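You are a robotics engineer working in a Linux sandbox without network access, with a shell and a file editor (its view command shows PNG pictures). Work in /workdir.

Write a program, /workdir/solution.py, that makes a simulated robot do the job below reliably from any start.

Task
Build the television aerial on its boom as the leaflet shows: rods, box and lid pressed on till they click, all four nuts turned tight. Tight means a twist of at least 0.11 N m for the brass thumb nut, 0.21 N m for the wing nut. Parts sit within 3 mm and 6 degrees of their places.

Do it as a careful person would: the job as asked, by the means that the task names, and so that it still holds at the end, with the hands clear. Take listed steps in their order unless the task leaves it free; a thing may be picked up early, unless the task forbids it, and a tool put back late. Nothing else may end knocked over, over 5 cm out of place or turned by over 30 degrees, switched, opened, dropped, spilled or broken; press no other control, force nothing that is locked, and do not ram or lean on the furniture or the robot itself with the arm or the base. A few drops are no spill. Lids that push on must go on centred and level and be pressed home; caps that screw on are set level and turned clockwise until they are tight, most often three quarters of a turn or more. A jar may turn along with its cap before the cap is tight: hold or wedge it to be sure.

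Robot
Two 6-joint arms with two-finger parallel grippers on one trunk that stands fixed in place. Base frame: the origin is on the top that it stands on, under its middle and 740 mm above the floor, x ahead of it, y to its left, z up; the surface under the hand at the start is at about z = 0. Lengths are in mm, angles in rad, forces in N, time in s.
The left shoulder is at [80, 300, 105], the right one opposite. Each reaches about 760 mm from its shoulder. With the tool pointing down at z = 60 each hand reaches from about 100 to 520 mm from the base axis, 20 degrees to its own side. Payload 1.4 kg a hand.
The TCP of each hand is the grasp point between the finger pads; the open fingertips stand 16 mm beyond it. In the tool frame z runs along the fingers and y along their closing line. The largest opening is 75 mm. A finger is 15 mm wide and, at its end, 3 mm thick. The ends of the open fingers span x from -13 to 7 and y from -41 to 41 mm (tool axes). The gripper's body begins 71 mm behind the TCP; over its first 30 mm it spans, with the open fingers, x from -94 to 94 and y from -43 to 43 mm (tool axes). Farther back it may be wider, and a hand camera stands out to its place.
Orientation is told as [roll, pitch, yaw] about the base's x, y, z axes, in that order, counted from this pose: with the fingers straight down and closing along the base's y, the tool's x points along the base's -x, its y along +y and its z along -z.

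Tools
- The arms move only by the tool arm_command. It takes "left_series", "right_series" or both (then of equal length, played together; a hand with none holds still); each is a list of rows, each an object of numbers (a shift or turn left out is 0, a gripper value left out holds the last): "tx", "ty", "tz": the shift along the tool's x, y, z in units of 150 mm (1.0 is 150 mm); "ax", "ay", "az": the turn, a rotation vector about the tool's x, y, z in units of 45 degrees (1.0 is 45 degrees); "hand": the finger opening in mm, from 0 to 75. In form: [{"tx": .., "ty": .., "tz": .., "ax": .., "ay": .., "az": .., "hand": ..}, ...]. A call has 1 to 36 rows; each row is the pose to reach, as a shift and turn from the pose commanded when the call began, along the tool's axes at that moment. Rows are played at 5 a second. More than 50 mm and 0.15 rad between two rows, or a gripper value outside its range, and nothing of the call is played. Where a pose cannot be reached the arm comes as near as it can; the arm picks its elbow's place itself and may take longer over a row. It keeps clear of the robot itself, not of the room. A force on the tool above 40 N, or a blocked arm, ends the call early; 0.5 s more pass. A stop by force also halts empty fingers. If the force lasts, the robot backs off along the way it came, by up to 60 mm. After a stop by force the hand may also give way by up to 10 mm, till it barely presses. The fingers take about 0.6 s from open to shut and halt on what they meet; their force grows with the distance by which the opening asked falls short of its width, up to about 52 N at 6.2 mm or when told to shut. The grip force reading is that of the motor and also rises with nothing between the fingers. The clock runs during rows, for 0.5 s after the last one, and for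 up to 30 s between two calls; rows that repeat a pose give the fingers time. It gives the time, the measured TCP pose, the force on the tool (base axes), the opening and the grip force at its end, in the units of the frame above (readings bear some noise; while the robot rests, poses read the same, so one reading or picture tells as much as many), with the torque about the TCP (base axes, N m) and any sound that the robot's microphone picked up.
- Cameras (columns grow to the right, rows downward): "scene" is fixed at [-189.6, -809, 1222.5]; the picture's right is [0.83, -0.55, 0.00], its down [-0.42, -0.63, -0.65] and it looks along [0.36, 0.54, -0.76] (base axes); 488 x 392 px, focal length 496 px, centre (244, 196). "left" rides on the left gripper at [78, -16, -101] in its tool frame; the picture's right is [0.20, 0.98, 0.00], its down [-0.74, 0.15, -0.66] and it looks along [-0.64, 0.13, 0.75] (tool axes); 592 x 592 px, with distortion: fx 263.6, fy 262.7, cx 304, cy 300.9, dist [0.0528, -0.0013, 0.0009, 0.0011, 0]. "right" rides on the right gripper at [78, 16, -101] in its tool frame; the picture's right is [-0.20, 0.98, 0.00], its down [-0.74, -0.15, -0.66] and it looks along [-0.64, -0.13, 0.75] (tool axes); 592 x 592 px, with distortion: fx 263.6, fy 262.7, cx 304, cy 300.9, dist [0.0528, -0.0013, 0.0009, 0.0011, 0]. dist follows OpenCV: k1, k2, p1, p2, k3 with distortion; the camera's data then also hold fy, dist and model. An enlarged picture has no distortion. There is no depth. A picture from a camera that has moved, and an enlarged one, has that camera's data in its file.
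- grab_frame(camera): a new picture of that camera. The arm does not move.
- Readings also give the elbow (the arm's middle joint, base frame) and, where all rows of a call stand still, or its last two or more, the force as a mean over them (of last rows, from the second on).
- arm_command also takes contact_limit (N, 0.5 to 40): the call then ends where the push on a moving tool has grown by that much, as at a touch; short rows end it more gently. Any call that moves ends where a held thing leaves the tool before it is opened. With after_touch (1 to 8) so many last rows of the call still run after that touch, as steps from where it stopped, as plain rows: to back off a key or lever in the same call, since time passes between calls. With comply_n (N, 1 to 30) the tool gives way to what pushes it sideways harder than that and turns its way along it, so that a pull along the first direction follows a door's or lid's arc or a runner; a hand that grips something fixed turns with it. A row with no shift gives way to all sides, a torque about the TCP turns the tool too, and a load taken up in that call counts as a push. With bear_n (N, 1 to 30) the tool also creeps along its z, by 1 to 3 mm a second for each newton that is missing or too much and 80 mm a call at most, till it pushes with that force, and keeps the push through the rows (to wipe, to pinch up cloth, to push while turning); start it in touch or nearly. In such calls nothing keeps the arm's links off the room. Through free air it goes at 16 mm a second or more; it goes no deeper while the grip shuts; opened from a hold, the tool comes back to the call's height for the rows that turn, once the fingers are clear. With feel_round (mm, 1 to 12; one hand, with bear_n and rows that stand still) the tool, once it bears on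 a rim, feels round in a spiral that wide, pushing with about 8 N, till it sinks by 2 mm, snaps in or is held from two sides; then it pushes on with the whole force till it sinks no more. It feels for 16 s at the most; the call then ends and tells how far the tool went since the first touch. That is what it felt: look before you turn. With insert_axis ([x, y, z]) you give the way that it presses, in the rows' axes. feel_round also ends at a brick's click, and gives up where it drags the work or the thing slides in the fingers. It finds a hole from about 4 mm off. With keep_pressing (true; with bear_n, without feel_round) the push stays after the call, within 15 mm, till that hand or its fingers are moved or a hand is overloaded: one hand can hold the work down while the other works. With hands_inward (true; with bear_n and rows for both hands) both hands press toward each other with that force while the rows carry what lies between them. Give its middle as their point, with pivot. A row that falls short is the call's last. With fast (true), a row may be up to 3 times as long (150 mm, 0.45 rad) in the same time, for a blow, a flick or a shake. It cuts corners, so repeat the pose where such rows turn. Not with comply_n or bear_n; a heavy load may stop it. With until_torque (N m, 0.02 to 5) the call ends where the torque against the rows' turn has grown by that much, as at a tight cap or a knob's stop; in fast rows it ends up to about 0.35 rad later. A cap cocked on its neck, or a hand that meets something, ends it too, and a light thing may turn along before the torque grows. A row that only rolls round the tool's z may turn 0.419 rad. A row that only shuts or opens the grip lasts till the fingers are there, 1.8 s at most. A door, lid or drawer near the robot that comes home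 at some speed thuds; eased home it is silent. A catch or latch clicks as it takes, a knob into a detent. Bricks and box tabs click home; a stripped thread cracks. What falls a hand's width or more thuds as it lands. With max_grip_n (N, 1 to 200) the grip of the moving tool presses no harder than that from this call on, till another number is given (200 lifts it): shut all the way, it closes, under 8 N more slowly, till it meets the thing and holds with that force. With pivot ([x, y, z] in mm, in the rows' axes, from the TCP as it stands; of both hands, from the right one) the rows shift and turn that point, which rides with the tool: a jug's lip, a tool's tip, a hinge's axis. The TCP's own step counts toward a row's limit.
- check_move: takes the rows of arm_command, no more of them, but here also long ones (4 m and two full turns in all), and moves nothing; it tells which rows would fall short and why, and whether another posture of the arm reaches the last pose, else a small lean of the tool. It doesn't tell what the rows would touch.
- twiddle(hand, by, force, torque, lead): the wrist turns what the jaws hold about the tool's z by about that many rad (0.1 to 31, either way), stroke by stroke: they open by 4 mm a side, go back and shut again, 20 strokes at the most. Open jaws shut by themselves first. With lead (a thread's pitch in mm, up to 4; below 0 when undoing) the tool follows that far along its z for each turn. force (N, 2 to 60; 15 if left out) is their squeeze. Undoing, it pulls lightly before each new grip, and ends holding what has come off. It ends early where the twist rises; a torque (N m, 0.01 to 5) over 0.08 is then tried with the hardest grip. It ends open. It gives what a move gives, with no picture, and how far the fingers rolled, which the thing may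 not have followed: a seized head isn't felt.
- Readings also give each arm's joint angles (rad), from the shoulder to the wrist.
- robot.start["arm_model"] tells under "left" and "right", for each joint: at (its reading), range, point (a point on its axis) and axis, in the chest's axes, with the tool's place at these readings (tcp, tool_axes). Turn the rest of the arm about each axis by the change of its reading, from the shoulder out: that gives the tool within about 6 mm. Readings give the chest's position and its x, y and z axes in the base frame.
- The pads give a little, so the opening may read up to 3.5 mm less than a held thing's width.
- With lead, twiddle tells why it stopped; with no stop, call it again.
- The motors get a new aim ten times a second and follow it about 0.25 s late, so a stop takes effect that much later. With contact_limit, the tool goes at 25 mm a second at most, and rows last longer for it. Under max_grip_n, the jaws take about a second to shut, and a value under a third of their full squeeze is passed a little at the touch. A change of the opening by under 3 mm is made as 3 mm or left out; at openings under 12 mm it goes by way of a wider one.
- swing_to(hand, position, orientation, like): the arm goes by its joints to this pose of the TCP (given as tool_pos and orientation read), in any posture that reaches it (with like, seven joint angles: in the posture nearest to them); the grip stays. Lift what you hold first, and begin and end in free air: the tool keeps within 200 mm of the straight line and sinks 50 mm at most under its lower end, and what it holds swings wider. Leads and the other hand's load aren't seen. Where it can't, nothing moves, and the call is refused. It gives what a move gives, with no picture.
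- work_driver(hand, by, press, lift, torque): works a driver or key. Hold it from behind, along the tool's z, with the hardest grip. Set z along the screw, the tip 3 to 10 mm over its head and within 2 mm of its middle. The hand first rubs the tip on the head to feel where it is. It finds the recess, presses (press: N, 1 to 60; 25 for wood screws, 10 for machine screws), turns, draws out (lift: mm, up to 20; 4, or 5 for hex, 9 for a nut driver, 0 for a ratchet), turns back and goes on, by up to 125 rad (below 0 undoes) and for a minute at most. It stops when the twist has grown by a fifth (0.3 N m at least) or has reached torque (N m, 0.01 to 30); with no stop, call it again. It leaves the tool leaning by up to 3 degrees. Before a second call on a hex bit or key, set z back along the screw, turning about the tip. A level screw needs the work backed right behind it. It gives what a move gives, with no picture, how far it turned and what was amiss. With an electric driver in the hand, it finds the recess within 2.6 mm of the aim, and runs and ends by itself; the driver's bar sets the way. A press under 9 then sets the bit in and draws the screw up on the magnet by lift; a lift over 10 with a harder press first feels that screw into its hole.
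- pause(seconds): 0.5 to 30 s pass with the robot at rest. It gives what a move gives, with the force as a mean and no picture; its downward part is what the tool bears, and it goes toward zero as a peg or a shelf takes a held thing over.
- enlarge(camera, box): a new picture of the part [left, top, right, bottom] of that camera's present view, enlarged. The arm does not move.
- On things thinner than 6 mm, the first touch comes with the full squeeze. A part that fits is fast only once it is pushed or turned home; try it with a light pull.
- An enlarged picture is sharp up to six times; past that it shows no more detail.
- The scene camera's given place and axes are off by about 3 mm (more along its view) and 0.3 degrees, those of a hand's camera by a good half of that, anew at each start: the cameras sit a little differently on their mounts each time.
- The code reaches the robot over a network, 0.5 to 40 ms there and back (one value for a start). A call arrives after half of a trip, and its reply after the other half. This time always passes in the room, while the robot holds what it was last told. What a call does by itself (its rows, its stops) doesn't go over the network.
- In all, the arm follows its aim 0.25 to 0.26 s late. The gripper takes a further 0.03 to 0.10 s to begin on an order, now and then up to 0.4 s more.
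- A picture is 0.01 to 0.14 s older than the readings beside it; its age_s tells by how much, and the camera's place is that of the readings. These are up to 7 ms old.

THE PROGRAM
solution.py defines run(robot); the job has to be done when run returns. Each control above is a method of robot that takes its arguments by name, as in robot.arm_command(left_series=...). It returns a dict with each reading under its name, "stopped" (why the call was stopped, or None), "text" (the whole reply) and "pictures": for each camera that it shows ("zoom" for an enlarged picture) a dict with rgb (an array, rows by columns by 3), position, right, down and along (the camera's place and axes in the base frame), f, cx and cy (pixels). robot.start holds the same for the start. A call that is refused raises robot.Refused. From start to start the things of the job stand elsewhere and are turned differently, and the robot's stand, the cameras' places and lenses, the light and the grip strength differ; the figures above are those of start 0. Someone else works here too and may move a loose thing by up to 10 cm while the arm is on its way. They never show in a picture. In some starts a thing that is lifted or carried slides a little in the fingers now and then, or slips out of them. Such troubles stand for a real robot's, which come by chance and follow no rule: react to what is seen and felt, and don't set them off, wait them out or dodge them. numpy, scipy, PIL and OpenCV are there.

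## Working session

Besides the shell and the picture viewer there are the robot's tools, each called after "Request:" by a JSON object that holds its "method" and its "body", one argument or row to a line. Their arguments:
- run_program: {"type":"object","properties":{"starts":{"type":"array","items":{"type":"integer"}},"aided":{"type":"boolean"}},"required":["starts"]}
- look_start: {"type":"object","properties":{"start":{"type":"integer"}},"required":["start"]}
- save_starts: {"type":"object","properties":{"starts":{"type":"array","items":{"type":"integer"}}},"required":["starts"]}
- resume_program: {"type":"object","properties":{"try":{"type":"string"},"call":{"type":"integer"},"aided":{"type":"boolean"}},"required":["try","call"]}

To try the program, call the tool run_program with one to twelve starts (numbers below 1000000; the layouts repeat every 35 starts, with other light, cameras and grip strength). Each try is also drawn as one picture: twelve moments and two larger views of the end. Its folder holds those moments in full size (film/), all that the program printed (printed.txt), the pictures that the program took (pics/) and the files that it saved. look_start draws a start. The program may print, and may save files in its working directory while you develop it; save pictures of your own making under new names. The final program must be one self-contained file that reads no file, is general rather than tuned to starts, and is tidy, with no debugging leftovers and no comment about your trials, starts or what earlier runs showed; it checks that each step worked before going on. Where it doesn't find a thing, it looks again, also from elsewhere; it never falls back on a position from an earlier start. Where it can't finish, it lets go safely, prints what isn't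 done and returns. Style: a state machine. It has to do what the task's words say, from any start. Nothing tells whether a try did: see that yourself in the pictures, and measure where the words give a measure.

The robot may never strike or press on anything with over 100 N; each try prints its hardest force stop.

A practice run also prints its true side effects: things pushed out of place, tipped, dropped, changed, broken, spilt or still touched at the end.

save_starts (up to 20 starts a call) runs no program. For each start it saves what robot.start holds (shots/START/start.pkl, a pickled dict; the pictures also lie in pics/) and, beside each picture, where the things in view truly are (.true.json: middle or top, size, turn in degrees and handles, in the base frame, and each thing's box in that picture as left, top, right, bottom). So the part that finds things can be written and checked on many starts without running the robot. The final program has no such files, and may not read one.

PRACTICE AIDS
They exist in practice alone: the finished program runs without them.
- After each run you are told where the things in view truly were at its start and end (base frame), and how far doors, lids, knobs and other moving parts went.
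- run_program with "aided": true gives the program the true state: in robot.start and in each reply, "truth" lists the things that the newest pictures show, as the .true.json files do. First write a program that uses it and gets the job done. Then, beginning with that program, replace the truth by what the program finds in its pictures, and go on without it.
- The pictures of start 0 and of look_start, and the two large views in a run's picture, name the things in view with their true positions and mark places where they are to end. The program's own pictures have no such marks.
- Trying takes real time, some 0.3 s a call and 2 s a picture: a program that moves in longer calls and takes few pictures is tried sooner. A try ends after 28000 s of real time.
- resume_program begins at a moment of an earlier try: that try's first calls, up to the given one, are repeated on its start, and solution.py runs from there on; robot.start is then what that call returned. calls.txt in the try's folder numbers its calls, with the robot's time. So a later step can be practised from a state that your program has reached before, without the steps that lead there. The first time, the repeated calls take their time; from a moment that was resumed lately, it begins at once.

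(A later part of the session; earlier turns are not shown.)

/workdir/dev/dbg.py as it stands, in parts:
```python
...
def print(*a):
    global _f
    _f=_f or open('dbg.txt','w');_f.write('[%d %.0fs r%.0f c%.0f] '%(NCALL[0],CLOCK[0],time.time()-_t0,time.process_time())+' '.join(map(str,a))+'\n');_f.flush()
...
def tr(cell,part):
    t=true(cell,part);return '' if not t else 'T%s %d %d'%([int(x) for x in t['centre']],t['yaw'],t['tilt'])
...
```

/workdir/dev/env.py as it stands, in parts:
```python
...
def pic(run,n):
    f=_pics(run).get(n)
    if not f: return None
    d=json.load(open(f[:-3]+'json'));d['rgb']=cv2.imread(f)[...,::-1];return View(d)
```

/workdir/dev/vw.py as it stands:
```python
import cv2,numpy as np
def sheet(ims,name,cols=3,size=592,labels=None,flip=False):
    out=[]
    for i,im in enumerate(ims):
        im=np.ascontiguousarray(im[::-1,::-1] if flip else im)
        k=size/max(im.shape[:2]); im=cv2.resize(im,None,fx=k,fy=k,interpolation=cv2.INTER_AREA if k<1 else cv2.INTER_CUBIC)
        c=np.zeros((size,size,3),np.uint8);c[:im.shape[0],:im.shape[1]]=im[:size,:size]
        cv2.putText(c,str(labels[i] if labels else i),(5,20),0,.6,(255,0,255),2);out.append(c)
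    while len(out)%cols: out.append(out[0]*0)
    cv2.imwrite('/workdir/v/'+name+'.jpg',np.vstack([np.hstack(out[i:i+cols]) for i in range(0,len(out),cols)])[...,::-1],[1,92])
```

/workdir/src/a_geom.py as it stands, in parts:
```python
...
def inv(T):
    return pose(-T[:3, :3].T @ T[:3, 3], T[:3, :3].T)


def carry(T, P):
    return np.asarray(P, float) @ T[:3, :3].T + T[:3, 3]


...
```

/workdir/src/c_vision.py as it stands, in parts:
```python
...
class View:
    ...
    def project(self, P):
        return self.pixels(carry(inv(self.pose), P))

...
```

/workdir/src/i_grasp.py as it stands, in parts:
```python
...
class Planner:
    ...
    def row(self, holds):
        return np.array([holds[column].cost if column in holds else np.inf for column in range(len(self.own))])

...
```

```bash
cd /workdir && ls runs | tail -13 | tr '\n' ' ' && cat > dev/tr.sh <<'E'
#!/bin/bash
# tr.sh run : troubles only
for d in /workdir/runs/$1*; do echo "== $(basename $d) $(tail -1 $d/dbg.txt | cut -c1-60)"; sed 's/^\[\([0-9]*\) [^]]*\]/\1/; s/  */ /g' $d/dbg.txt | grep -E '^[0-9]+ [a-z_]+: |stopped|left the tool|thud|Traceback' | cut -c1-170 | head -${2:-14}; done
E
chmod +x dev/tr.sh; dev/tr.sh 035
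```

```text
034_start0 035_start1 035_start14 035_start16 035_start17 035_start19 035_start2 035_start3 035_start4 035_start5 035_start7 035_start8 035_start9 == 035_start1 [2150 3474s r4235 c222] The aerial is built.
113 pick: the fingers did not shut on the clamp block
340 ! arm_command stopped in row 28 (left hand): the torque grew by the amount asked; the commanded pose is now the measured one {'stopped in row 28 (left hand)': 'the to
340 wind 3.12 stopped in row 28 (left hand): the torque grew by the amount asked; the commanded pose is now the measured one z 56.6 roll 1.04 M -0.06 F [-1.4 2. 0. ]
592 ! arm_command stopped in row 29 (left hand): the torque grew by the amount asked; the commanded pose is now the measured one {'stopped in row 29 (left hand)': 'the to
592 wind 3.12 stopped in row 29 (left hand): the torque grew by the amount asked; the commanded pose is now the measured one z 56.5 roll 1.13 M 0.0 F [0.3 0.4 0. ]
928 ! arm_command stopped in row 13 (left hand): the torque grew by the amount asked; the commanded pose is now the measured one {'stopped in row 13 (left hand)': 'the to
928 wind 4.03 stopped in row 13 (left hand): the torque grew by the amount asked; the commanded pose is now the measured one z 48.1 roll -1.12 M -0.03 F [ 1.2 -1.1 2.2]
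1192 ! arm_command stopped in row 10 (right hand): the torque grew by the amount asked; the commanded pose is now the measured one {'stopped in row 10 (right hand)': 'the
1192 wind 3.77 stopped in row 10 (right hand): the torque grew by the amount asked; the commanded pose is now the measured one z 51.2 roll -0.89 M -0.04 F [1.9 1.6 0.9]
1385 pick: the rod is no longer under the hand
1393 pick: the rod is no longer under the hand
1882 pick: the fingers met something at the rod
1897 pick: arm_command was refused: row 1 steps farther than a row can; nothing moved
1931 pick: the fingers met something at the rod
== 035_start14 [3096 4238s r5233 c244] The aerial is built.
139 ! arm_command stopped in row 5 (left hand): the held thing left the tool; the commanded pose is now the measured one {'stopped in row 5 (left hand)': 'the held thing 
139 pick: a move with the clamp block was stopped: stopped in row 5 (left hand): the held thing left the tool; the commanded pose is now the measured one
347 ! arm_command stopped in row 11 (left hand): the held thing left the tool; the commanded pose is now the measured one {'stopped in row 11 (left hand)': 'the held thin
347 wind 3.12 stopped in row 11 (left hand): the held thing left the tool; the commanded pose is now the measured one z 56.0 roll 1.91 M 0.01 F [-1.1 -0.4 0.4]
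351 screw: the fingers did not shut on the wing nut
366 ! arm_command stopped in row 13 (left hand): the torque grew by the amount asked; the commanded pose is now the measured one {'stopped in row 13 (left hand)': 'the to
366 wind 1.56 stopped in row 13 (left hand): the torque grew by the amount asked; the commanded pose is now the measured one z 56.5 roll 1.07 M -0.03 F [-1.3 0.8 0.4]
679 ! arm_command stopped in row 6 (left hand): the torque grew by the amount asked; the commanded pose is now the measured one {'stopped in row 6 (left hand)': 'the torq
679 wind 3.25 stopped in row 6 (left hand): the torque grew by the amount asked; the commanded pose is now the measured one z 55.9 roll 1.32 M -0.05 F [-2.6 -0.9 0.9]
999 ! arm_command stopped in row 20 (left hand): the torque grew by the amount asked; the commanded pose is now the measured one {'stopped in row 20 (left hand)': 'the to
999 wind 3.77 stopped in row 20 (left hand): the torque grew by the amount asked; the commanded pose is now the measured one z 48.6 roll 0.01 M -0.01 F [ 0.5 -0.7 0.3]
1301 ! arm_command stopped in row 33 (left hand): the torque grew by the amount asked; the commanded pose is now the measured one {'stopped in row 33 (left hand)': 'the t
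1301 wind 4.16 stopped in row 33 (left hand): the torque grew by the amount asked; the commanded pose is now the measured one z 49.5 roll 0.09 M -0.02 F [ 0.8 -0.1 -1.3]
1532 pick: the rod is no longer under the hand
== 035_start16 [2152 3182s r3993 c169] The aerial is built.
315 ! arm_command stopped in row 25 (left hand): the torque grew by the amount asked; the commanded pose is now the measured one {'stopped in row 25 (left hand)': 'the to
315 wind 3.25 stopped in row 25 (left hand): the torque grew by the amount asked; the commanded pose is now the measured one z 57.5 roll 1.06 M -0.07 F [-2.4 3.5 -0.1]
584 ! arm_command stopped in row 29 (left hand): the torque grew by the amount asked; the commanded pose is now the measured one {'stopped in row 29 (left hand)': 'the to
584 wind 3.12 stopped in row 29 (left hand): the torque grew by the amount asked; the commanded pose is now the measured one z 57.2 roll 1.04 M -0.05 F [-3.2 3.3 -0.7]
740 ! arm_command stopped in row 2 (left hand): the held thing left the tool; the commanded pose is now the measured one {'stopped in row 2 (left hand)': 'the held thing 
740 pick: a move with the board was stopped: stopped in row 2 (left hand): the held thing left the tool; the commanded pose is now the measured one
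1236 ! arm_command stopped in row 27 (right hand): the torque grew by the amount asked; the commanded pose is now the measured one {'stopped in row 27 (right hand)': 'the
1236 wind 3.77 stopped in row 27 (right hand): the torque grew by the amount asked; the commanded pose is now the measured one z 49.2 roll 0.60 M -0.04 F [-2.6 -2.2 -0.3]
1367 ! arm_command stopped in row 29 (right hand): the torque grew by the amount asked; the commanded pose is now the measured one {'stopped in row 29 (right hand)': 'the
1367 wind 3.77 stopped in row 29 (right hand): the torque grew by the amount asked; the commanded pose is now the measured one z 49.5 roll 1.06 M -0.04 F [-0.3 0.6 0.1]
== 035_start17 [692 1455s r1634 c129] Not done: dipole, board, thumb nut, t
342 ! arm_command stopped in row 26 (left hand): the torque grew by the amount asked; the commanded pose is now the measured one {'stopped in row 26 (left hand)': 'the to
342 wind 3.25 stopped in row 26 (left hand): the torque grew by the amount asked; the commanded pose is now the measured one z 56.8 roll 0.98 M -0.02 F [ 0. 0.2 -0.2]
536 ! arm_command stopped in row 26 (left hand): the torque grew by the amount asked; the commanded pose is now the measured one {'stopped in row 26 (left hand)': 'the to
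536 wind 3.12 stopped in row 26 (left hand): the torque grew by the amount asked; the commanded pose is now the measured one z 56.6 roll 1.11 M 0.0 F [ 0.3 -0.1 -0.1]
615 ! arm_command stopped in row 8 (left hand): the held thing left the tool; the commanded pose is now the measured one {'stopped in row 8 (left hand)': 'the held thing 
615 fit: the left arm was stopped on its way: stopped in row 8 (left hand): the held thing left the tool; the commanded pose is now the measured one
== 035_start19 [1691 2730s r3525 c150] Not done: rod, rod, rod, rod, rod, r
159 pick: the fingers met something at the strap
363 ! arm_command stopped in row 22 (left hand): the torque grew by the amount asked; the commanded pose is now the measured one {'stopped in row 22 (left hand)': 'the to
363 wind 3.25 stopped in row 22 (left hand): the torque grew by the amount asked; the commanded pose is now the measured one z 57.1 roll 1.00 M 0.02 F [-0.6 0.9 0.5]
577 ! arm_command stopped in row 22 (left hand): the torque grew by the amount asked; the commanded pose is now the measured one {'stopped in row 22 (left hand)': 'the to
577 wind 3.12 stopped in row 22 (left hand): the torque grew by the amount asked; the commanded pose is now the measured one z 57.1 roll 1.10 M -0.05 F [-1.3 1.6 -0.2]
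965 ! arm_command stopped in row 5 (right hand): the torque grew by the amount asked; the commanded pose is now the measured one {'stopped in row 5 (right hand)': 'the to
965 wind 3.77 stopped in row 5 (right hand): the torque grew by the amount asked; the commanded pose is now the measured one z 47.9 roll 1.21 M -0.03 F [-0.8 -1. -0.4]
1332 ! arm_command stopped in row 28 (left hand): the torque grew by the amount asked; the commanded pose is now the measured one {'stopped in row 28 (left hand)': 'the t
1332 wind 4.03 stopped in row 28 (left hand): the torque grew by the amount asked; the commanded pose is now the measured one z 50.0 roll 0.44 M -0.02 F [-0.6 1.3 0.9]
1656 put_down: swing_to was refused: it found no way there; nothing moved
1659 put_down: swing_to was refused: it found no way there; nothing moved
1662 put_down: swing_to was refused: it found no way there; nothing moved
1665 put_down: swing_to was refused: it found no way there; nothing moved
1668 put_down: swing_to was refused: it found no way there; nothing moved
== 035_start2 [2008 3378s r4191 c255] The aerial is built.
353 ! arm_command stopped in row 17 (left hand): the torque grew by the amount asked; the commanded pose is now the measured one {'stopped in row 17 (left hand)': 'the to
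353 wind 3.12 stopped in row 17 (left hand): the torque grew by the amount asked; the commanded pose is now the measured one z 56.8 roll 0.36 M -0.11 F [-1.7 -0.3 0. ]
538 ! arm_command stopped in row 26 (left hand): the torque grew by the amount asked; the commanded pose is now the measured one {'stopped in row 26 (left hand)': 'the to
538 wind 3.25 stopped in row 26 (left hand): the torque grew by the amount asked; the commanded pose is now the measured one z 57.0 roll 1.02 M -0.02 F [-1.4 0.7 0.1]
914 ! arm_command stopped in row 20 (left hand): the torque grew by the amount asked; the commanded pose is now the measured one {'stopped in row 20 (left hand)': 'the to
914 wind 4.03 stopped in row 20 (left hand): the torque grew by the amount asked; the commanded pose is now the measured one z 48.1 roll -0.03 M -0.01 F [ 0.6 -0.6 0.5]
942 ! arm_command stopped in row 8 (left hand): the torque grew by the amount asked; the commanded pose is now the measured one {'stopped in row 8 (left hand)': 'the torq
942 wind 3.90 stopped in row 8 (left hand): the torque grew by the amount asked; the commanded pose is now the measured one z 48.1 roll -1.35 M -0.02 F [ 1.6 -1.4 0.6]
1071 ! arm_command stopped in row 30 (left hand): the torque grew by the amount asked; the commanded pose is now the measured one {'stopped in row 30 (left hand)': 'the t
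1071 wind 4.03 stopped in row 30 (left hand): the torque grew by the amount asked; the commanded pose is now the measured one z 48.2 roll 0.32 M -0.03 F [-1.5 0.2 -0.3]
1256 pick: the fingers did not shut on the rod
1277 pick: the fingers did not shut on the rod
1865 release: a pose is out of reach
1899 ! arm_command stopped in row 1 (right hand): the held thing left the tool; the commanded pose is now the measured one {'stopped in row 1 (right hand)': 'the held thi
== 035_start3 [707 1427s r1396 c195] Not done: wing nut, box base, dipole,
466 ! arm_command stopped in row 22 (left hand): the torque grew by the amount asked; the commanded pose is now the measured one {'stopped in row 22 (left hand)': 'the to
466 wind 3.12 stopped in row 22 (left hand): the torque grew by the amount asked; the commanded pose is now the measured one z 57.3 roll 1.13 M -0.06 F [-1. -0.6 -0.2]
== 035_start4 [2829 4669s r6058 c1374] The aerial is built.
145 pick: the fingers met something at the clamp block
294 ! arm_command stopped in row 2 (right hand): the held thing left the tool; the commanded pose is now the measured one {'stopped in row 2 (right hand)': 'the held thin
294 put_down: the right arm was stopped on its way: stopped in row 2 (right hand): the held thing left the tool; the commanded pose is now the measured one
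575 ! arm_command stopped in row 11 (left hand): the torque grew by the amount asked; the commanded pose is now the measured one {'stopped in row 11 (left hand)': 'the to
575 wind 3.25 stopped in row 11 (left hand): the torque grew by the amount asked; the commanded pose is now the measured one z 57.2 roll -0.29 M -0.07 F [ 1. 0.2 -0.5]
613 ! arm_command stopped in row 12 (left hand): the torque grew by the amount asked; the commanded pose is now the measured one {'stopped in row 12 (left hand)': 'the to
613 wind 3.90 stopped in row 12 (left hand): the torque grew by the amount asked; the commanded pose is now the measured one z 56.0 roll -0.86 M -0.03 F [ 1.7 -2.3 1. ]
656 ! arm_command stopped in row 6 (left hand): the torque grew by the amount asked; the commanded pose is now the measured one {'stopped in row 6 (left hand)': 'the torq
656 wind 1.43 stopped in row 6 (left hand): the torque grew by the amount asked; the commanded pose is now the measured one z 55.9 roll 1.00 M -0.03 F [-2.4 3. 0.1]
878 ! arm_command stopped in row 25 (left hand): the torque grew by the amount asked; the commanded pose is now the measured one {'stopped in row 25 (left hand)': 'the to
878 wind 3.12 stopped in row 25 (left hand): the torque grew by the amount asked; the commanded pose is now the measured one z 56.4 roll 1.09 M -0.01 F [-0.6 0.5 0.2]
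974 release: a pose is out of reach
1020 pick: the fingers met something at the board
1299 ! arm_command stopped in row 25 (right hand): the torque grew by the amount asked; the commanded pose is now the measured one {'stopped in row 25 (right hand)': 'the
== 035_start5 [3629 4684s r5258 c247] The aerial is built.
231 pick: the fingers did not shut on the wing nut
377 ! arm_command stopped in row 24 (left hand): the torque grew by the amount asked; the commanded pose is now the measured one {'stopped in row 24 (left hand)': 'the to
377 wind 3.12 stopped in row 24 (left hand): the torque grew by the amount asked; the commanded pose is now the measured one z 55.7 roll 1.06 M -0.03 F [0.2 0.3 0.1]
422 pick: the fingers did not shut on the wing nut
563 ! arm_command stopped in row 10 (left hand): the torque grew by the amount asked; the commanded pose is now the measured one {'stopped in row 10 (left hand)': 'the to
563 wind 3.77 stopped in row 10 (left hand): the torque grew by the amount asked; the commanded pose is now the measured one z 61.1 roll -0.76 M -0.05 F [ 1.8 -1.2 1.8]
784 ! arm_command stopped in row 25 (left hand): the torque grew by the amount asked; the commanded pose is now the measured one {'stopped in row 25 (left hand)': 'the to
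784 wind 3.25 stopped in row 25 (left hand): the torque grew by the amount asked; the commanded pose is now the measured one z 54.9 roll 1.21 M -0.08 F [-0.6 1.4 0.7]
862 pick: the fingers met something at the box base
1490 fit: the box base does not go on
1993 press: the box base has not clicked
2348 ! arm_command stopped in row 30 (right hand): the torque grew by the amount asked; the commanded pose is now the measured one {'stopped in row 30 (right hand)': 'the
2348 wind 3.77 stopped in row 30 (right hand): the torque grew by the amount asked; the commanded pose is now the measured one z 48.8 roll 0.31 M -0.02 F [-1.1 -0.8 0.5]
2538 ! arm_command stopped in row 28 (right hand): the torque grew by the amount asked; the commanded pose is now the measured one {'stopped in row 28 (right hand)': 'the
== 035_start7 [251 663s r718 c175] Not done: clamp block, strap, wing nut,
119 pick: the fingers did not shut on the clamp block
242 approach: there is no clear way
244 approach: there is no clear way
== 035_start8 [2164 3518s r4359 c213] The aerial is built.
379 ! arm_command stopped in row 17 (left hand): the torque grew by the amount asked; the commanded pose is now the measured one {'stopped in row 17 (left hand)': 'the to
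379 wind 3.25 stopped in row 17 (left hand): the torque grew by the amount asked; the commanded pose is now the measured one z 57.0 roll -0.17 M -0.01 F [ 0.4 -0.5 0.5]
415 ! arm_command stopped in row 2 (left hand): the torque grew by the amount asked; the commanded pose is now the measured one {'stopped in row 2 (left hand)': 'the torq
415 wind 3.90 stopped in row 2 (left hand): the torque grew by the amount asked; the commanded pose is now the measured one z 56.6 roll -1.70 M -0.1 F [ 2.8 -1.6 2.6]
640 ! arm_command stopped in row 36 (left hand): the torque grew by the amount asked; the commanded pose is now the measured one {'stopped in row 36 (left hand)': 'the to
640 wind 3.12 stopped in row 36 (left hand): the torque grew by the amount asked; the commanded pose is now the measured one z 56.8 roll 1.46 M 0.01 F [-0.7 1.8 -0.3]
686 ! arm_command stopped in row 20 (left hand): the torque grew by the amount asked; the commanded pose is now the measured one {'stopped in row 20 (left hand)': 'the to
686 wind 2.08 stopped in row 20 (left hand): the torque grew by the amount asked; the commanded pose is now the measured one z 56.5 roll 1.03 M -0.03 F [-1.2 -0.1 -0.7]
774 release: a pose is out of reach
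1159 ! arm_command stopped in row 6 (right hand): the torque grew by the amount asked; the commanded pose is now the measured one {'stopped in row 6 (right hand)': 'the t
1159 wind 3.77 stopped in row 6 (right hand): the torque grew by the amount asked; the commanded pose is now the measured one z 49.1 roll -1.29 M -0.04 F [2.7 2.1 2.2]
1378 ! arm_command stopped in row 21 (right hand): the torque grew by the amount asked; the commanded pose is now the measured one {'stopped in row 21 (right hand)': 'the
1378 wind 3.77 stopped in row 21 (right hand): the torque grew by the amount asked; the commanded pose is now the measured one z 49.0 roll 0.25 M 0.0 F [-1. -0.5 -0.2]
1601 pick: arm_command was refused: row 1 steps farther than a row can; nothing moved
== 035_start9 [745 1682s r1740 c314] Not done: wing nut, box base, dipole,
498 ! arm_command stopped in row 33 (left hand): the torque grew by the amount asked; the commanded pose is now the measured one {'stopped in row 33 (left hand)': 'the to
498 wind 3.25 stopped in row 33 (left hand): the torque grew by the amount asked; the commanded pose is now the measured one z 55.4 roll 1.09 M -0.06 F [-0.6 0.5 -0.9]
```

```bash
cd /workdir && cat > dev/tr.sh <<'E'
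#!/bin/bash
# tr.sh run : troubles only
for d in /workdir/runs/$1*; do echo "== $(basename $d) $(tail -1 $d/dbg.txt | cut -c1-50) MISS $(grep -c MISS $d/dbg.txt) picks $(grep -c '> pick' $d/dbg.txt)"; sed 's/^\[\([0-9]*\) [^]]*\]/\1/; s/  */ /g' $d/dbg.txt | grep -E '^[0-9]+ [a-z_]+: |thud|crack|Traceback' | sed 's/; the commanded.*//; s/stopped in row [0-9]* ([a-z]* hand)://; s/the fingers/fingers/; s/ the / /g; s/; nothing moved//' | cut -c1-100 | uniq -f1 -c | sed 's/^ *1 //; s/^ *\([0-9]*\) \([0-9]* [a-z]\)/x\1 \2/' | head -${2:-24} | tr '\n' '|'; echo; done
E
cat > dev/l.sh <<'E'
#!/bin/bash
# l.sh run [from to] : compact log
sed 's/^\[\([0-9]*\) [^]]*\]/\1/; s/  */ /g; s/; the commanded pose is now the measured one//g; s/{.stopped in row.*//; s/\[ /[/g; s/ \]/]/g; s/\. / /g; s/\.\]/]/g' /workdir/runs/$1/dbg.txt | awk -v a=${2:-0} -v b=${3:-99999} '$1>=a && $1<=b' | cut -c1-${W:-170}
E
dev/tr.sh 035
```

```text
== 035_start1 [2150 3474s r4235 c222] The aerial is built. MISS 8 picks 50
113 pick: fingers did not shut on clamp block|x2 1385 pick: rod is no longer under hand|1882 pick: fingers met something at rod|1897 pick: arm_command was refused: row 1 steps farther than a row can|1931 pick: fingers met something at rod|1955 pick: arm_command was refused: row 1 steps farther than a row can|1989 pick: fingers met something at rod|2004 pick: arm_command was refused: row 1 steps farther than a row can|
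== 035_start14 [3096 4238s r5233 c244] The aerial is built. MISS 40 picks 52
139 pick: a move with clamp block was stopped:  held thing left tool|351 screw: fingers did not shut on wing nut|x4 1532 pick: rod is no longer under hand|1789 ! arm_command  held thing left tool|1789 put_down: left arm was stopped on its way:  held thing left tool|x2 2516 fit: rod does not go on|
== 035_start16 [2152 3182s r3993 c169] The aerial is built. MISS 19 picks 40
740 pick: a move with board was stopped:  held thing left tool|
== 035_start17 [692 1455s r1634 c129] Not done: dipole, board, th MISS 1 picks 12
615 fit: left arm was stopped on its way:  held thing left tool|
== 035_start19 [1691 2730s r3525 c150] Not done: rod, rod, rod, r MISS 16 picks 27
159 pick: fingers met something at strap|x8 1656 put_down: swing_to was refused: it found no way there|x3 1680 put_back: swing_to was refused: it found no way there|1687 finish: swing_to was refused: it found no way there|
== 035_start2 [2008 3378s r4191 c255] The aerial is built. MISS 3 picks 43
x2 1256 pick: fingers did not shut on rod|1865 release: a pose is out of reach|1899 pick: fingers did not shut on rod|
== 035_start3 [707 1427s r1396 c195] Not done: wing nut, box bas MISS 3 picks 6

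== 035_start4 [2829 4669s r6058 c1374] The aerial is built. MISS 8 picks 57
145 pick: fingers met something at clamp block|294 put_down: right arm was stopped on its way:  held thing left tool|974 release: a pose is out of reach|1020 pick: fingers met something at board|1640 pick: fingers did not shut on reflector|1692 fit: reflector has slid too far in hand|1695 put_down: left arm was stopped on its way:  held thing left tool|1718 ! arm_command  held thing left tool|1718 put_down: left arm was stopped on its way:  held thing left tool|x4 1884 pick: rod is no longer under hand|2407 pick: fingers met something at rod|2599 pick: fingers did not shut on rod|
== 035_start5 [3629 4684s r5258 c247] The aerial is built. MISS 30 picks 53
x2 231 pick: fingers did not shut on wing nut|862 pick: fingers met something at box base|1490 fit: box base does not go on|1993 press: box base has not clicked|x3 2891 pick: rod is no longer under hand|3026 pick: fingers met something at rod|x2 3032 approach: there is no clear way|3074 pick: fingers met something at rod|3088 pick: arm_command was refused: row 1 steps farther than a row can|3123 pick: fingers met something at rod|x4 3141 pick: arm_command was refused: row 1 steps farther than a row can|3558 pick: fingers did not shut on rod|
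== 035_start7 [251 663s r718 c175] Not done: clamp block, strap, MISS 0 picks 1
119 pick: fingers did not shut on clamp block|x2 242 approach: there is no clear way|
== 035_start8 [2164 3518s r4359 c213] The aerial is built. MISS 3 picks 45
774 release: a pose is out of reach|1601 pick: arm_command was refused: row 1 steps farther than a row can|x2 1605 approach: there is no clear way|x3 1622 pick: rod is no longer under hand|2014 approach: right arm was stopped on its way:  arm was blocked (arm near robot's body)|
== 035_start9 [745 1682s r1740 c314] Not done: wing nut, box bas MISS 0 picks 7
```

```bash
cd /workdir && dev/l.sh 035_start3 0 99999 | grep -vE ' wind | regrip | look | settled|held |hold.follow|MISS' | awk '$1>=466 || /^[0-9]+ +(wing|unknown|thumb)/' | head -90
```

```text
103 thumb nut [389.8 272.4 8.9] tilt 1 score 0.66 
103 thumb nut [198.1 294 8.9] tilt 2 score 0.85 
103 wing nut [158.7 217.4 6.5] tilt 108 score 0.66 
103 wing nut [497.6 522.6 4.4] tilt 108 score 0.63 
466 ! arm_command stopped in row 22 (left hand): the torque grew by the amount asked 
482 tighten 0.39 [0.14, 0.2, 0.22, 0.22, 0.28, 0.24, 0.28, 0.35, 0.34, 0.43, 0.41]
484 > check_seat wing nut
485 at_seat [0.2 -0.3 0.1 0.1 1 -150.9] [0.36, 0.25, 0.27, 0.26]
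485 > tick_off wing nut
485 true T[200, 293, 9] -43 0
485 > choose wing nut
485 chain wing nut [489 485 5] tilt 109 cost inf
485 > approach wing nut
488 refind wing nut 0.51 moved [-0.67 -0.54 0.45 0.38 0.37 1.81] vs rest [0.05 0.38 -0.3]
488 notice +unknown thing[515 283 8] 0.00 +unknown thing[483 487 8] 0.00
488 > look_round wing nut
490 notice +wing nut[488 484 6] 0.55 -unknown thing[483 487 8]
490 > choose wing nut
490 chain wing nut [488 484 6] tilt 108 cost 4.62 left w 30 z [0.21 0.46 -0.86] 
490 > approach wing nut
492 refind wing nut 0.44 moved [-0.72 -5.71 -0.57 -0.76 0.25 0.56] vs rest [-0.16 -0.22 -0.15]
492 notice +unknown thing[485 471 8] 0.00
492 > look_round wing nut
494 notice +unknown thing[493 481 8] 0.00 -unknown thing[485 471 8]
496 notice +unknown thing[488 472 8] 0.00 -unknown thing[493 481 8]
498 notice +unknown thing[494 477 8] 0.00 -unknown thing[488 472 8]
500 notice +unknown thing[478 494 8] 0.00
502 notice +unknown thing[491 480 8] 0.00 -unknown thing[388 737 8] -unknown thing[494 477 8] -unknown thing[478 494 8]
504 > choose wing nut
504 > search wing nut
506 notice +unknown thing[415 222 8] 0.00 -unknown thing[515 283 8]
508 notice +unknown thing[479 478 8] 0.00 +unknown thing[550 679 8] 0.00 -unknown thing[491 480 8]
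514 notice +unknown thing[563 721 8] 0.00
516 notice -unknown thing[550 679 8] -unknown thing[563 721 8]
520 notice +dipole[485 752 15] 0.65 -dipole[480 754 17] -unknown thing[479 478 8]
526 notice +unknown thing[470 480 8] 0.00
528 notice +unknown thing[474 484 8] 0.00 -unknown thing[470 480 8]
530 notice +unknown thing[486 484 8] 0.00 -unknown thing[474 484 8]
532 notice +unknown thing[424 -81 8] 0.00 +unknown thing[402 -75 8] 0.00 +unknown thing[414 23 8] 0.00 -unknown thing[415 222 8]
542 notice +unknown thing[486 11 8] 0.00 +unknown thing[404 9 8] 0.00 -unknown thing[414 23 8]
544 notice +rod[361 -8 9] 0.60 +rod[415 154 7] 0.64 +unknown thing[476 -6 8] 0.00 +unknown thing[530 -140 8] 0.00 +unknown thing[578 -73 8] 0.00 +unknown thing[596 -53 8]
548 notice -unknown thing[578 -73 8] -unknown thing[596 -53 8] -unknown thing[545 -122 8]
550 notice -unknown thing[424 -81 8] -unknown thing[402 -75 8] -unknown thing[476 -6 8]
552 notice -unknown thing[530 -140 8]
556 > search wing nut
558 notice +unknown thing[490 479 8] 0.00 -unknown thing[486 484 8]
560 notice +rod[233 233 9] 0.67 -rod[234 232 9]
562 notice +rod[147 92 12] 0.79 -rod[149 92 11]
564 notice +rod[106 -40 13] 0.74 -rod[107 -41 13]
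566 notice +rod[503 31 14] 0.60 -rod[503 35 15]
570 notice +rod[374 -90 8] 0.74 -rod[373 -90 8]
572 notice +rod[576 -106 5] 0.74 -rod[576 -105 6]
576 notice +dipole[482 754 17] 0.77 -dipole[485 752 15]
578 notice +rod[365 -5 7] 0.80 -rod[365 -6 8]
580 notice +rod[415 155 7] 0.71 -rod[416 158 6]
584 notice +unknown thing[387 739 8] 0.00
586 notice -unknown thing[387 739 8]
588 notice +unknown thing[649 865 8] 0.00 +unknown thing[583 763 8] 0.00 +unknown thing[711 814 8] 0.00
590 notice -unknown thing[649 865 8] -unknown thing[583 763 8] -unknown thing[711 814 8]
604 notice +unknown thing[489 477 8] 0.00 -unknown thing[490 479 8]
606 notice +unknown thing[486 474 8] 0.00 -unknown thing[489 477 8]
610 notice +rod[417 159 7] 0.64 +unknown thing[484 474 8] 0.00 -rod[415 155 7] -unknown thing[486 474 8]
630 notice +unknown thing[318 -21 8] 0.00
630 > search wing nut
633 notice +unknown thing[479 480 8] 0.00 -unknown thing[484 474 8]
635 notice -unknown thing[318 -21 8]
637 notice +rod[233 232 10] 0.73 -rod[233 233 9]
639 notice +rod[147 92 11] 0.76 -rod[146 92 12]
641 notice +rod[107 -40 13] 0.71 -rod[106 -40 13]
643 notice +rod[504 33 13] 0.62 -rod[505 34 14]
645 notice +rod[372 -90 7] 0.72 -rod[374 -89 6]
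647 notice +rod[573 -109 4] 0.61 -rod[576 -106 5]
649 notice +dipole[485 753 16] 0.68 -dipole[482 754 17]
651 notice +rod[366 -5 7] 0.62 -rod[365 -6 7] -rod[504 33 13]
653 notice +rod[504 35 13] 0.58 +rod[417 157 6] 0.63 -rod[417 159 7]
661 notice +unknown thing[681 781 8] 0.00
663 notice +unknown thing[572 692 8] 0.00 -unknown thing[681 781 8]
665 notice -unknown thing[572 692 8]
679 notice +unknown thing[485 485 8] 0.00 -unknown thing[479 480 8]
691 notice +unknown thing[481 14 8] 0.00
695 notice -unknown thing[481 14 8]
697 notice +rod[504 36 12] 0.76 -rod[502 35 14]
706 > finish wing nut
707 > report wing nut
707 Not done: wing nut, box base, dipole, board, thumb nut, thumb nut, lid, reflector, rod, rod, rod, rod, rod, rod, rod, rod
```

```bash
cd /workdir && cat src/c_vision.py && ls runs/035_start3/d04[89]* runs/035_start3/d0508* runs/035_start3/d0558* runs/035_start3/d0604*; cat dev/sh.py
```

```text
# ---------------------------------------------------------------------------
# Pictures, and fitting a shape's edges to them
# ---------------------------------------------------------------------------

class View:
    """One picture, with its lens and the pose of its camera in the base frame."""

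    def __init__(self, picture):
        self.rgb = np.asarray(picture["rgb"], np.uint8)
        self.size = np.array(self.rgb.shape[1::-1])
        self.f = np.array([picture["f"], picture.get("fy", picture["f"])])
        self.centre = np.array([picture["cx"], picture["cy"]]) - 0.5
        self.dist = np.array(picture.get("dist", np.zeros(5)), float)
        axes = np.array([picture["right"], picture["down"], picture["along"]]).T
        self.pose = pose(picture["position"], Rotation.from_matrix(axes).as_matrix())
        smooth = np.log(cv2.GaussianBlur(self.rgb.astype(np.float32), (0, 0), 0.9) + 14)
        self.colour = cv2.transform(smooth, np.float32([[.3, .5, .2], [1, -1, 0], [.5, .5, -1]]))

    def pixels(self, C):
        """Pixels of points given in the camera's frame."""
        k1, k2, p1, p2, _ = self.dist
        depth = np.maximum(C[..., 2], 1.0)
        x, y = C[..., 0] / depth, C[..., 1] / depth
        r2 = np.minimum(x * x + y * y, 6.0)
        k = 1 + r2 * (k1 + k2 * r2)
        return np.stack([x * k + 2 * p1 * x * y + p2 * (r2 + 2 * x * x),
                         y * k + 2 * p2 * x * y + p1 * (r2 + 2 * y * y)], -1) * self.f + self.centre

    def project(self, P):
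        return self.pixels(carry(inv(self.pose), P))

    def rays(self, uv):
        """Directions in the base frame of the given pixels."""
        uv = np.asarray(uv, float)
        C = np.concatenate([(uv - self.centre) / self.f, np.ones(uv.shape[:-1] + (1,))], -1)
        for _ in range(8):
            C[..., :2] += 0.85 * (uv - self.pixels(C)) / self.f
        return C @ self.pose[:3, :3].T

    def inside(self, uv, border=0):
        return np.all((uv >= border) & (uv <= self.size - 1 - border), axis=-1)

    @functools.lru_cache(8)
    def padded_field(self, shrink):
        return np.pad(self.edge_field(shrink), ((32, 33), (32, 33), (0, 0)))

    @functools.lru_cache(2)
    def edge_field(self, shrink):
        """Cosine and sine of twice the gradient's angle, faded out where there is no clear edge."""
        small = cv2.resize(self.colour, None, fx=shrink, fy=shrink, interpolation=cv2.INTER_AREA)
        gx, gy = cv2.Sobel(small, cv2.CV_32F, 1, 0) / 8, cv2.Sobel(small, cv2.CV_32F, 0, 1) / 8
        xx, xy, yy = (gx * gx).sum(2), (gx * gy).sum(2), (gy * gy).sum(2)
        return cv2.GaussianBlur(np.dstack([xx - yy, 2 * xy]) / (xx + yy + 0.03 ** 2)[..., None], (0, 0), 0.8)

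    def sharpness(self):
        return np.linalg.norm(np.hypot(cv2.Sobel(self.colour, -1, 1, 0), cv2.Sobel(self.colour, -1, 0, 1)), axis=2) / 8

    def ground(self, uv, z):
        """Where the lines of sight of these pixels come down to a height."""
        rays = self.rays(uv)
        return self.pose[:3, 3] + rays * ((z - self.pose[2, 3]) / np.minimum(rays[..., 2:], -0.05))

    def cover(self, solids):
        """Which pixels show any of these convex solids."""
        mask = np.zeros(self.size[::-1], np.uint8)
        for points in solids:
            C = carry(inv(self.pose), points)
            if len(C) <= 8:
                C = np.linspace(C[:, None], C[None], 12).reshape(-1, 3)
            C = C[C[:, 2] > np.maximum(0.4 * np.hypot(C[:, 0], C[:, 1]), 15)]
            if len(C):
                cv2.fillConvexPoly(mask, cv2.convexHull(np.rint(self.pixels(C) * 4).astype(np.int32)), 1, shift=2)
        return mask

    def read(self, uv, image=None):
        uv = np.ascontiguousarray(uv, np.float32)
        flat = cv2.remap(self.colour if image is None else image, uv.reshape(len(uv), -1, 2), None,
                         cv2.INTER_LINEAR, borderMode=cv2.BORDER_REPLICATE)
        return flat.reshape(uv.shape[:-1] + (-1,))


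@dataclass
class Outline:
    """Points on the visible edges of a shape, with their directions, in the shape's frame."""
    points: np.ndarray
    ways: np.ndarray
    tones: np.ndarray
    inward: np.ndarray


def outline(shape, T, view, blockers=(), count=300):
    """Sample the edges that the view shows of the shape at pose T, save those behind blockers."""
    eye = carry(inv(T), view.pose[:3, 3])
    a, b, n1, n2 = (shape.edges[:, i:i + 3] for i in (0, 3, 6, 9))
    front1, front2 = (np.einsum("ij,ij->i", n, eye - a) / np.linalg.norm(eye - a, axis=1) for n in (n1, n2))
    rim = (front1 > 0) != (front2 > 0)
    shown = np.flatnonzero(rim | ((np.minimum(front1, front2) > 0.05) & (shape.edges[:, 12] > 0)))
    to_camera = inv(view.pose) @ T
    a, b = a[shown], b[shown]
    span = np.linalg.norm(np.cross(b - a, (a + b) / 2 - eye), axis=1) / np.linalg.norm((a + b) / 2 - eye, axis=1)
    span *= shape.edges[shown, 13]
    ends = np.cumsum(span + 1e-9)
    at = (np.arange(8 * count) + 0.5) * ends[-1] / (8 * count)
    k = np.searchsorted(ends, at)
    P = b[k] + (a[k] - b[k]) * ((ends[k] - at) / (span[k] + 1e-9))[:, None]
    C = carry(to_camera, P)
    keep = np.flatnonzero((C[:, 2] > 25) & view.inside(view.pixels(C), 5))
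    if len(keep):
        weight = np.cumsum(1 / C[keep, 2])
        keep = keep[np.unique(np.searchsorted(weight, (np.arange(count) + 0.5) * weight[-1] / count))]
        keep = keep[~shape.hides(P[keep], eye)]
    for other, place in blockers:
        M = inv(place) @ T
        keep = keep[~other.hides(carry(M, P[keep]), carry(M, eye), 0.5)]
    k = k[keep]
    ways = (b - a)[k] / np.linalg.norm((b - a)[k], axis=1, keepdims=True)
    return Outline(P[keep], ways, shape.tones[shown[k]], -(n1 + n2)[shown[k]] * rim[shown[k], None])


def trace(line, T, view):
    """Pixels and unit normals of an outline at pose T, and the pixels to a millimetre."""
    M = inv(view.pose) @ T
    C = carry(M, line.points)
    uv = view.pixels(C)
    way = view.pixels(C + 0.2 * line.ways @ M[:3, :3].T) - uv
    way /= np.linalg.norm(way, axis=1, keepdims=True) + 1e-12
    return uv, np.c_[-way[:, 1], way[:, 0]], view.f[0] / C[:, 2]


def contrast(view, uv, normal, reach):
    """Offsets along each normal, and the strength of the edge at each of them."""
    offsets = np.arange(-reach - 1, reach + 2.0)
    spots = uv[:, None] + offsets[None, :, None] * normal[:, None]
    side = 1.5 * np.c_[normal[:, 1], -normal[:, 0]][:, None]
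    profile = (view.read(spots - side) + view.read(spots) + view.read(spots + side)) / 3
    return offsets[1:-1], np.linalg.norm(profile[:, 2:] - profile[:, :-2], axis=2) / 2


def edge_offsets(view, uv, normal, spread):
    """Offset (px) of the likeliest edge near each point, and how clear that edge is (0 to 1)."""
    offsets, strength = contrast(view, uv, normal, int(min(3 * spread.max() + 2, 60)))
    mid = strength[:, 1:-1]
    clear = mid ** 2 / (mid ** 2 + 0.03 ** 2) * ((mid >= strength[:, :-2]) & (mid > strength[:, 2:]))
    best = np.argmax(clear * mid ** 0.4 * np.exp(-0.5 * (offsets[1:-1] / spread[:, None]) ** 2), axis=1)
    i = np.arange(len(uv))
    low, top, high = strength[i, best], strength[i, best + 1], strength[i, best + 2]
    fine = np.clip(0.5 * (high - low) / np.maximum(2 * top - low - high, 1e-6), -0.5, 0.5)
    return offsets[best + 1] + fine, clear[i, best]


def slopes(line, T, view, normal):
    """How far each outline point moves along its normal (px) for a nudge of the pose."""
    arm = line.points @ T[:3, :3].T
    C = carry(inv(view.pose), arm + T[:3, 3])
    uv = view.pixels(C)
    g = np.stack([np.einsum("ij,ij->i", view.pixels(C + 0.1 * e) - uv, normal) for e in view.pose[:3, :3]], 1) / 0.1
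    return np.c_[g, np.cross(arm, g)]


@dataclass
class Fit:
    pose: np.ndarray
    score: float            # share of the outline that lies on clear edges
    seen: int               # number of outline points
    info: np.ndarray        # information matrix of a nudge, from the pictures alone


def trust(shift_mm, turn_deg, axes=np.eye(3)):
    """Information matrix of a nudge with these standard deviations along the given axes."""
    sigma = np.r_[np.broadcast_to(shift_mm, 3), np.broadcast_to(turn_deg, 3) * DEG]
    both = np.kron(np.eye(2), axes)
    return both @ np.diag(sigma ** -2.0) @ both.T


def fit(shape, start, views, prior, blockers=(), spreads=(1.5, 1.0, 0.6, 0.35, 0.2, 0.2), expected=None, count=300):
    """Move the shape from its start pose until its edges lie on those of the views.

    The spreads (mm) tell how far an edge is sought in each round; the prior ties the result to the
    expected pose.  Blur makes a shape look a little fatter or thinner, so that is fitted too."""
    T, expected = start, start if expected is None else expected
    result = Fit(T, 0.0, 0, np.zeros((6, 6)))
    for i, spread in enumerate(spreads):
        if i % 2 == 0:
            lines = [(view, outline(shape, T, view, blockers, count)) for view in views]
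        rows = []
        for view, line in lines:
            if len(line.points) > 3:
                uv, normal, scale = trace(line, T, view)
                width = np.hypot(spread * scale, 0.7)
                offset, clear = edge_offsets(view, uv, normal, width)
                sigma = np.hypot(0.06 * scale, 0.25) * math.sqrt(count / 25)
                J = slopes(line, T, view, normal)
                swell = np.sign(np.einsum("ij,ij->i", J[:, :3] @ T[:3, :3], line.inward)) * np.hypot(0.08 * scale, 0.3)
                rows.append(np.c_[J, swell, offset, clear, width, sigma])
        if not rows:
            break
        rows = np.vstack(rows)
        J, (offset, clear, width, sigma) = rows[:, :7], rows[:, 7:].T
        d, pull = np.zeros(7), np.r_[prior @ gap(T, expected), 0]
        for tight in (2.0, 1.3, 1.0, 0.8):
            good = clear / (1 + ((offset - J @ d) / (tight * width)) ** 2) ** 2
            info = (J.T * (good / sigma ** 2)) @ J + np.diag(np.eye(7)[6])
            d = np.linalg.solve(info + np.pad(prior, (0, 1)), J.T @ (good * offset / sigma ** 2) + pull)
        T, info = nudge(T, d[:6]), info[:6, :6] - np.outer(info[:6, 6], info[:6, 6]) / info[6, 6]
        result = Fit(T, float(np.mean(clear * (np.abs(offset - J @ d) < 1.2 * width))), len(rows), info)
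    return result


def match(line, poses, view, spread):
    """For each pose, the share of the outline that lies on edges, give or take spread (mm)."""
    M = inv(view.pose) @ np.array(poses)
    C = np.einsum("kij,nj->kni", M[:, :3, :3], line.points) + M[:, None, :3, 3]
    uv = view.pixels(C)
    way = view.pixels(C + 0.2 * np.einsum("kij,nj->kni", M[:, :3, :3], line.ways)) - uv
    way /= np.linalg.norm(way, axis=2, keepdims=True) + 1e-12
    shrink = min(1.0, 1.5 * np.median(C[..., 2]) / (spread * view.f[0]))
    across = view.read((uv + 0.5) * shrink - 0.5, view.edge_field(shrink))
    return np.mean((way[..., 1] ** 2 - way[..., 0] ** 2) * across[..., 0] - 2 * way[..., 0] * way[..., 1] * across[..., 1], 1)


def sweep(line, T, view, reach, grain):
    """Shift an outline across the view, by up to reach mm in steps of about grain mm, to where it matches best.

    Returns the score, and the pose with its pixel before and after the shift."""
    uv, normal, scales = trace(line, T, view)
    scale, inside = np.median(scales), view.inside(uv)
    shrink = min(1.0, 1.25 ** -round(math.log(grain * scale, 1.25)))
    n = min(int(reach * scale * shrink) + 1, 30)
    windows = np.lib.stride_tricks.sliding_window_view(view.padded_field(shrink), (2 * n + 1, 2 * n + 1), (0, 1))
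    u, v = np.rint((uv[inside] + 0.5) * shrink - 0.5).astype(int).T + 32 - n
    turns = np.c_[normal[:, 0] ** 2 - normal[:, 1] ** 2, 2 * normal[:, 0] * normal[:, 1]][inside].astype(np.float32)
    dy, dx = np.mgrid[-n:n + 1, -n:n + 1]
    score = np.tensordot(turns, windows[v, u], 2) / len(uv) * (1 - 0.1 * (dx ** 2 + dy ** 2) / n ** 2)
    best, middle = np.argmax(score), uv.mean(0)
    return score.flat[best], (T, middle, middle + np.array([dx.flat[best], dy.flat[best]]) / shrink)


def swung(view, T, was, now):
    """The pose, swung about the camera so that what showed at one pixel shows at another."""
    eye, (was, now) = view.pose[:3, 3], view.rays([was, now])
    return pose(eye, rot(cross(unit(was), unit(now)))) @ pose(-eye) @ T


def slide(shape, starts, view, reach, blockers=(), count=160, keep=3):
    """The poses at which the shape matches best, when shifted across the view by up to reach mm from each start."""
    lines = [(outline(shape, T, view, blockers, count), T) for T in starts]
    found = [sweep(line, T, view, reach, reach / 24) for line, T in lines if len(line.points) >= 10]
    return [swung(view, *shifted) for _, shifted in sorted(found, key=lambda item: -item[0])[:keep]]


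def seek(shape, expected, view, covariance, blockers=(), count=400):
    """Fit a shape whose pose is known within this covariance, from the likeliest of many starts."""
    line = outline(shape, expected, view, blockers, 200)
    if len(line.points) < 10:
        return Fit(expected, 0.0, 0, np.zeros((6, 6)))
    middle = carry(expected, line.points.mean(0))
    to_middle, ray = lever(middle - expected[:3, 3]), unit(middle - view.pose[:3, 3])
    there = to_middle @ covariance @ to_middle.T
    across = np.eye(3) - np.outer(ray, ray)
    reach = 1.7 * math.sqrt(np.linalg.eigvalsh(across @ there[:3, :3] @ across)[-1])
    spin, step = 1.5 * math.sqrt(ray @ there[3:, 3:] @ ray), 1.5 / line.points.std(0).max()
    turned = [pose(middle) @ turn(ray, k * step) @ pose(-middle) @ expected
              for k in range(-int(spin / step), int(spin / step) + 1)]
    starts = [expected] + slide(shape, turned, view, max(reach, 1.5), blockers)
    first = min(max(reach / 3, 1.0), 4.0)
    fits = [fit(shape, T, [view], np.linalg.inv(covariance), blockers, np.geomspace(first, 0.25, 8), expected, count)
            for T in starts]
    return max(fits, key=lambda found: found.score)


runs/035_start3/d0485_066_seat_wing_nut.jpg
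runs/035_start3/d0488_067_hover_wing_nut.jpg
runs/035_start3/d0488_068_notice.jpg
runs/035_start3/d0490_069_notice.jpg
runs/035_start3/d0492_070_hover_wing_nut.jpg
runs/035_start3/d0492_071_notice.jpg
runs/035_start3/d0494_072_notice.jpg
runs/035_start3/d0496_073_notice.jpg
runs/035_start3/d0498_074_notice.jpg
runs/035_start3/d0508_078_notice.jpg
runs/035_start3/d0558_091_notice.jpg
runs/035_start3/d0604_105_notice.jpg
import sys,glob,cv2
sys.path.insert(0,'/workdir/dev');import vw
# usage: sh.py cols size files...
cols,size=int(sys.argv[1]),int(sys.argv[2]);fs=sys.argv[3:]
vw.sheet([cv2.imread(f)[...,::-1] for f in fs],'a',cols,size,[f.split('/')[-1][:22] for f in fs])
```

```bash
cd /workdir && export OMP_NUM_THREADS=1 OPENBLAS_NUM_THREADS=1 && cat > dev/t51.py <<'E'
from env import *
# crops round a place in given calls
run=sys.argv[1];ck=sys.argv[2];p=np.array(eval(sys.argv[3]),float);ims=[];lab=[]
for n in sys.argv[4:]:
    f=glob.glob(f'/workdir/runs/{run}/d{int(n):04d}_*')
    v=pic(run,int(n))
    if v is None: print('none',n);continue
    u=v.project(p[None])[0];k=v.f[0]/carry(inv(v.pose),p)[2];h=int(45*k)
    M=np.array([[190/h,0,190-190/h*u[0]],[0,190/h,190-190/h*u[1]]])
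    ims.append(cv2.warpAffine(np.ascontiguousarray(v.rgb),M,(380,380),flags=cv2.INTER_CUBIC));lab.append('%s %.1fpx/mm'%(n,k))
sheet(ims,'a',4,380,lab)
E
cd dev && python t51.py 035_start3 x "(488,482,6)" 488 490 492 494 496 508 558 604; head -c 600 ../runs/035_start3/calls.txt; sed -n 486,490p ../runs/035_start3/calls.txt | cut -c1-100
```

```text
1 0.8 s swing_to
2 5.3 s arm_command
3 6.0 s swing_to
4 11.3 s arm_command
5 11.3 s grab_frame
6 11.4 s enlarge
7 11.4 s grab_frame
8 15.4 s arm_command
9 15.4 s grab_frame
10 24.4 s arm_command
11 25.1 s arm_command
12 26.4 s arm_command
13 26.4 s enlarge
14 26.5 s grab_frame
15 34.5 s arm_command
16 36.0 s arm_command
17 36.0 s grab_frame
18 43.9 s arm_command
19 44.6 s arm_command
20 44.6 s grab_frame
21 52.4 s arm_command
22 52.4 s grab_frame
23 60.4 s arm_command
24 62.3 s arm_command
25 62.3 s grab_frame
26 70.1 s arm_command
27 70.1 s grab_frame
28 74.4 s arm_command
29 74.4 s grab_fram486 845.5 s swing_to
487 852.6 s arm_command
488 852.6 s grab_frame
489 856.1 s arm_command
490 856.1 s grab_frame
```

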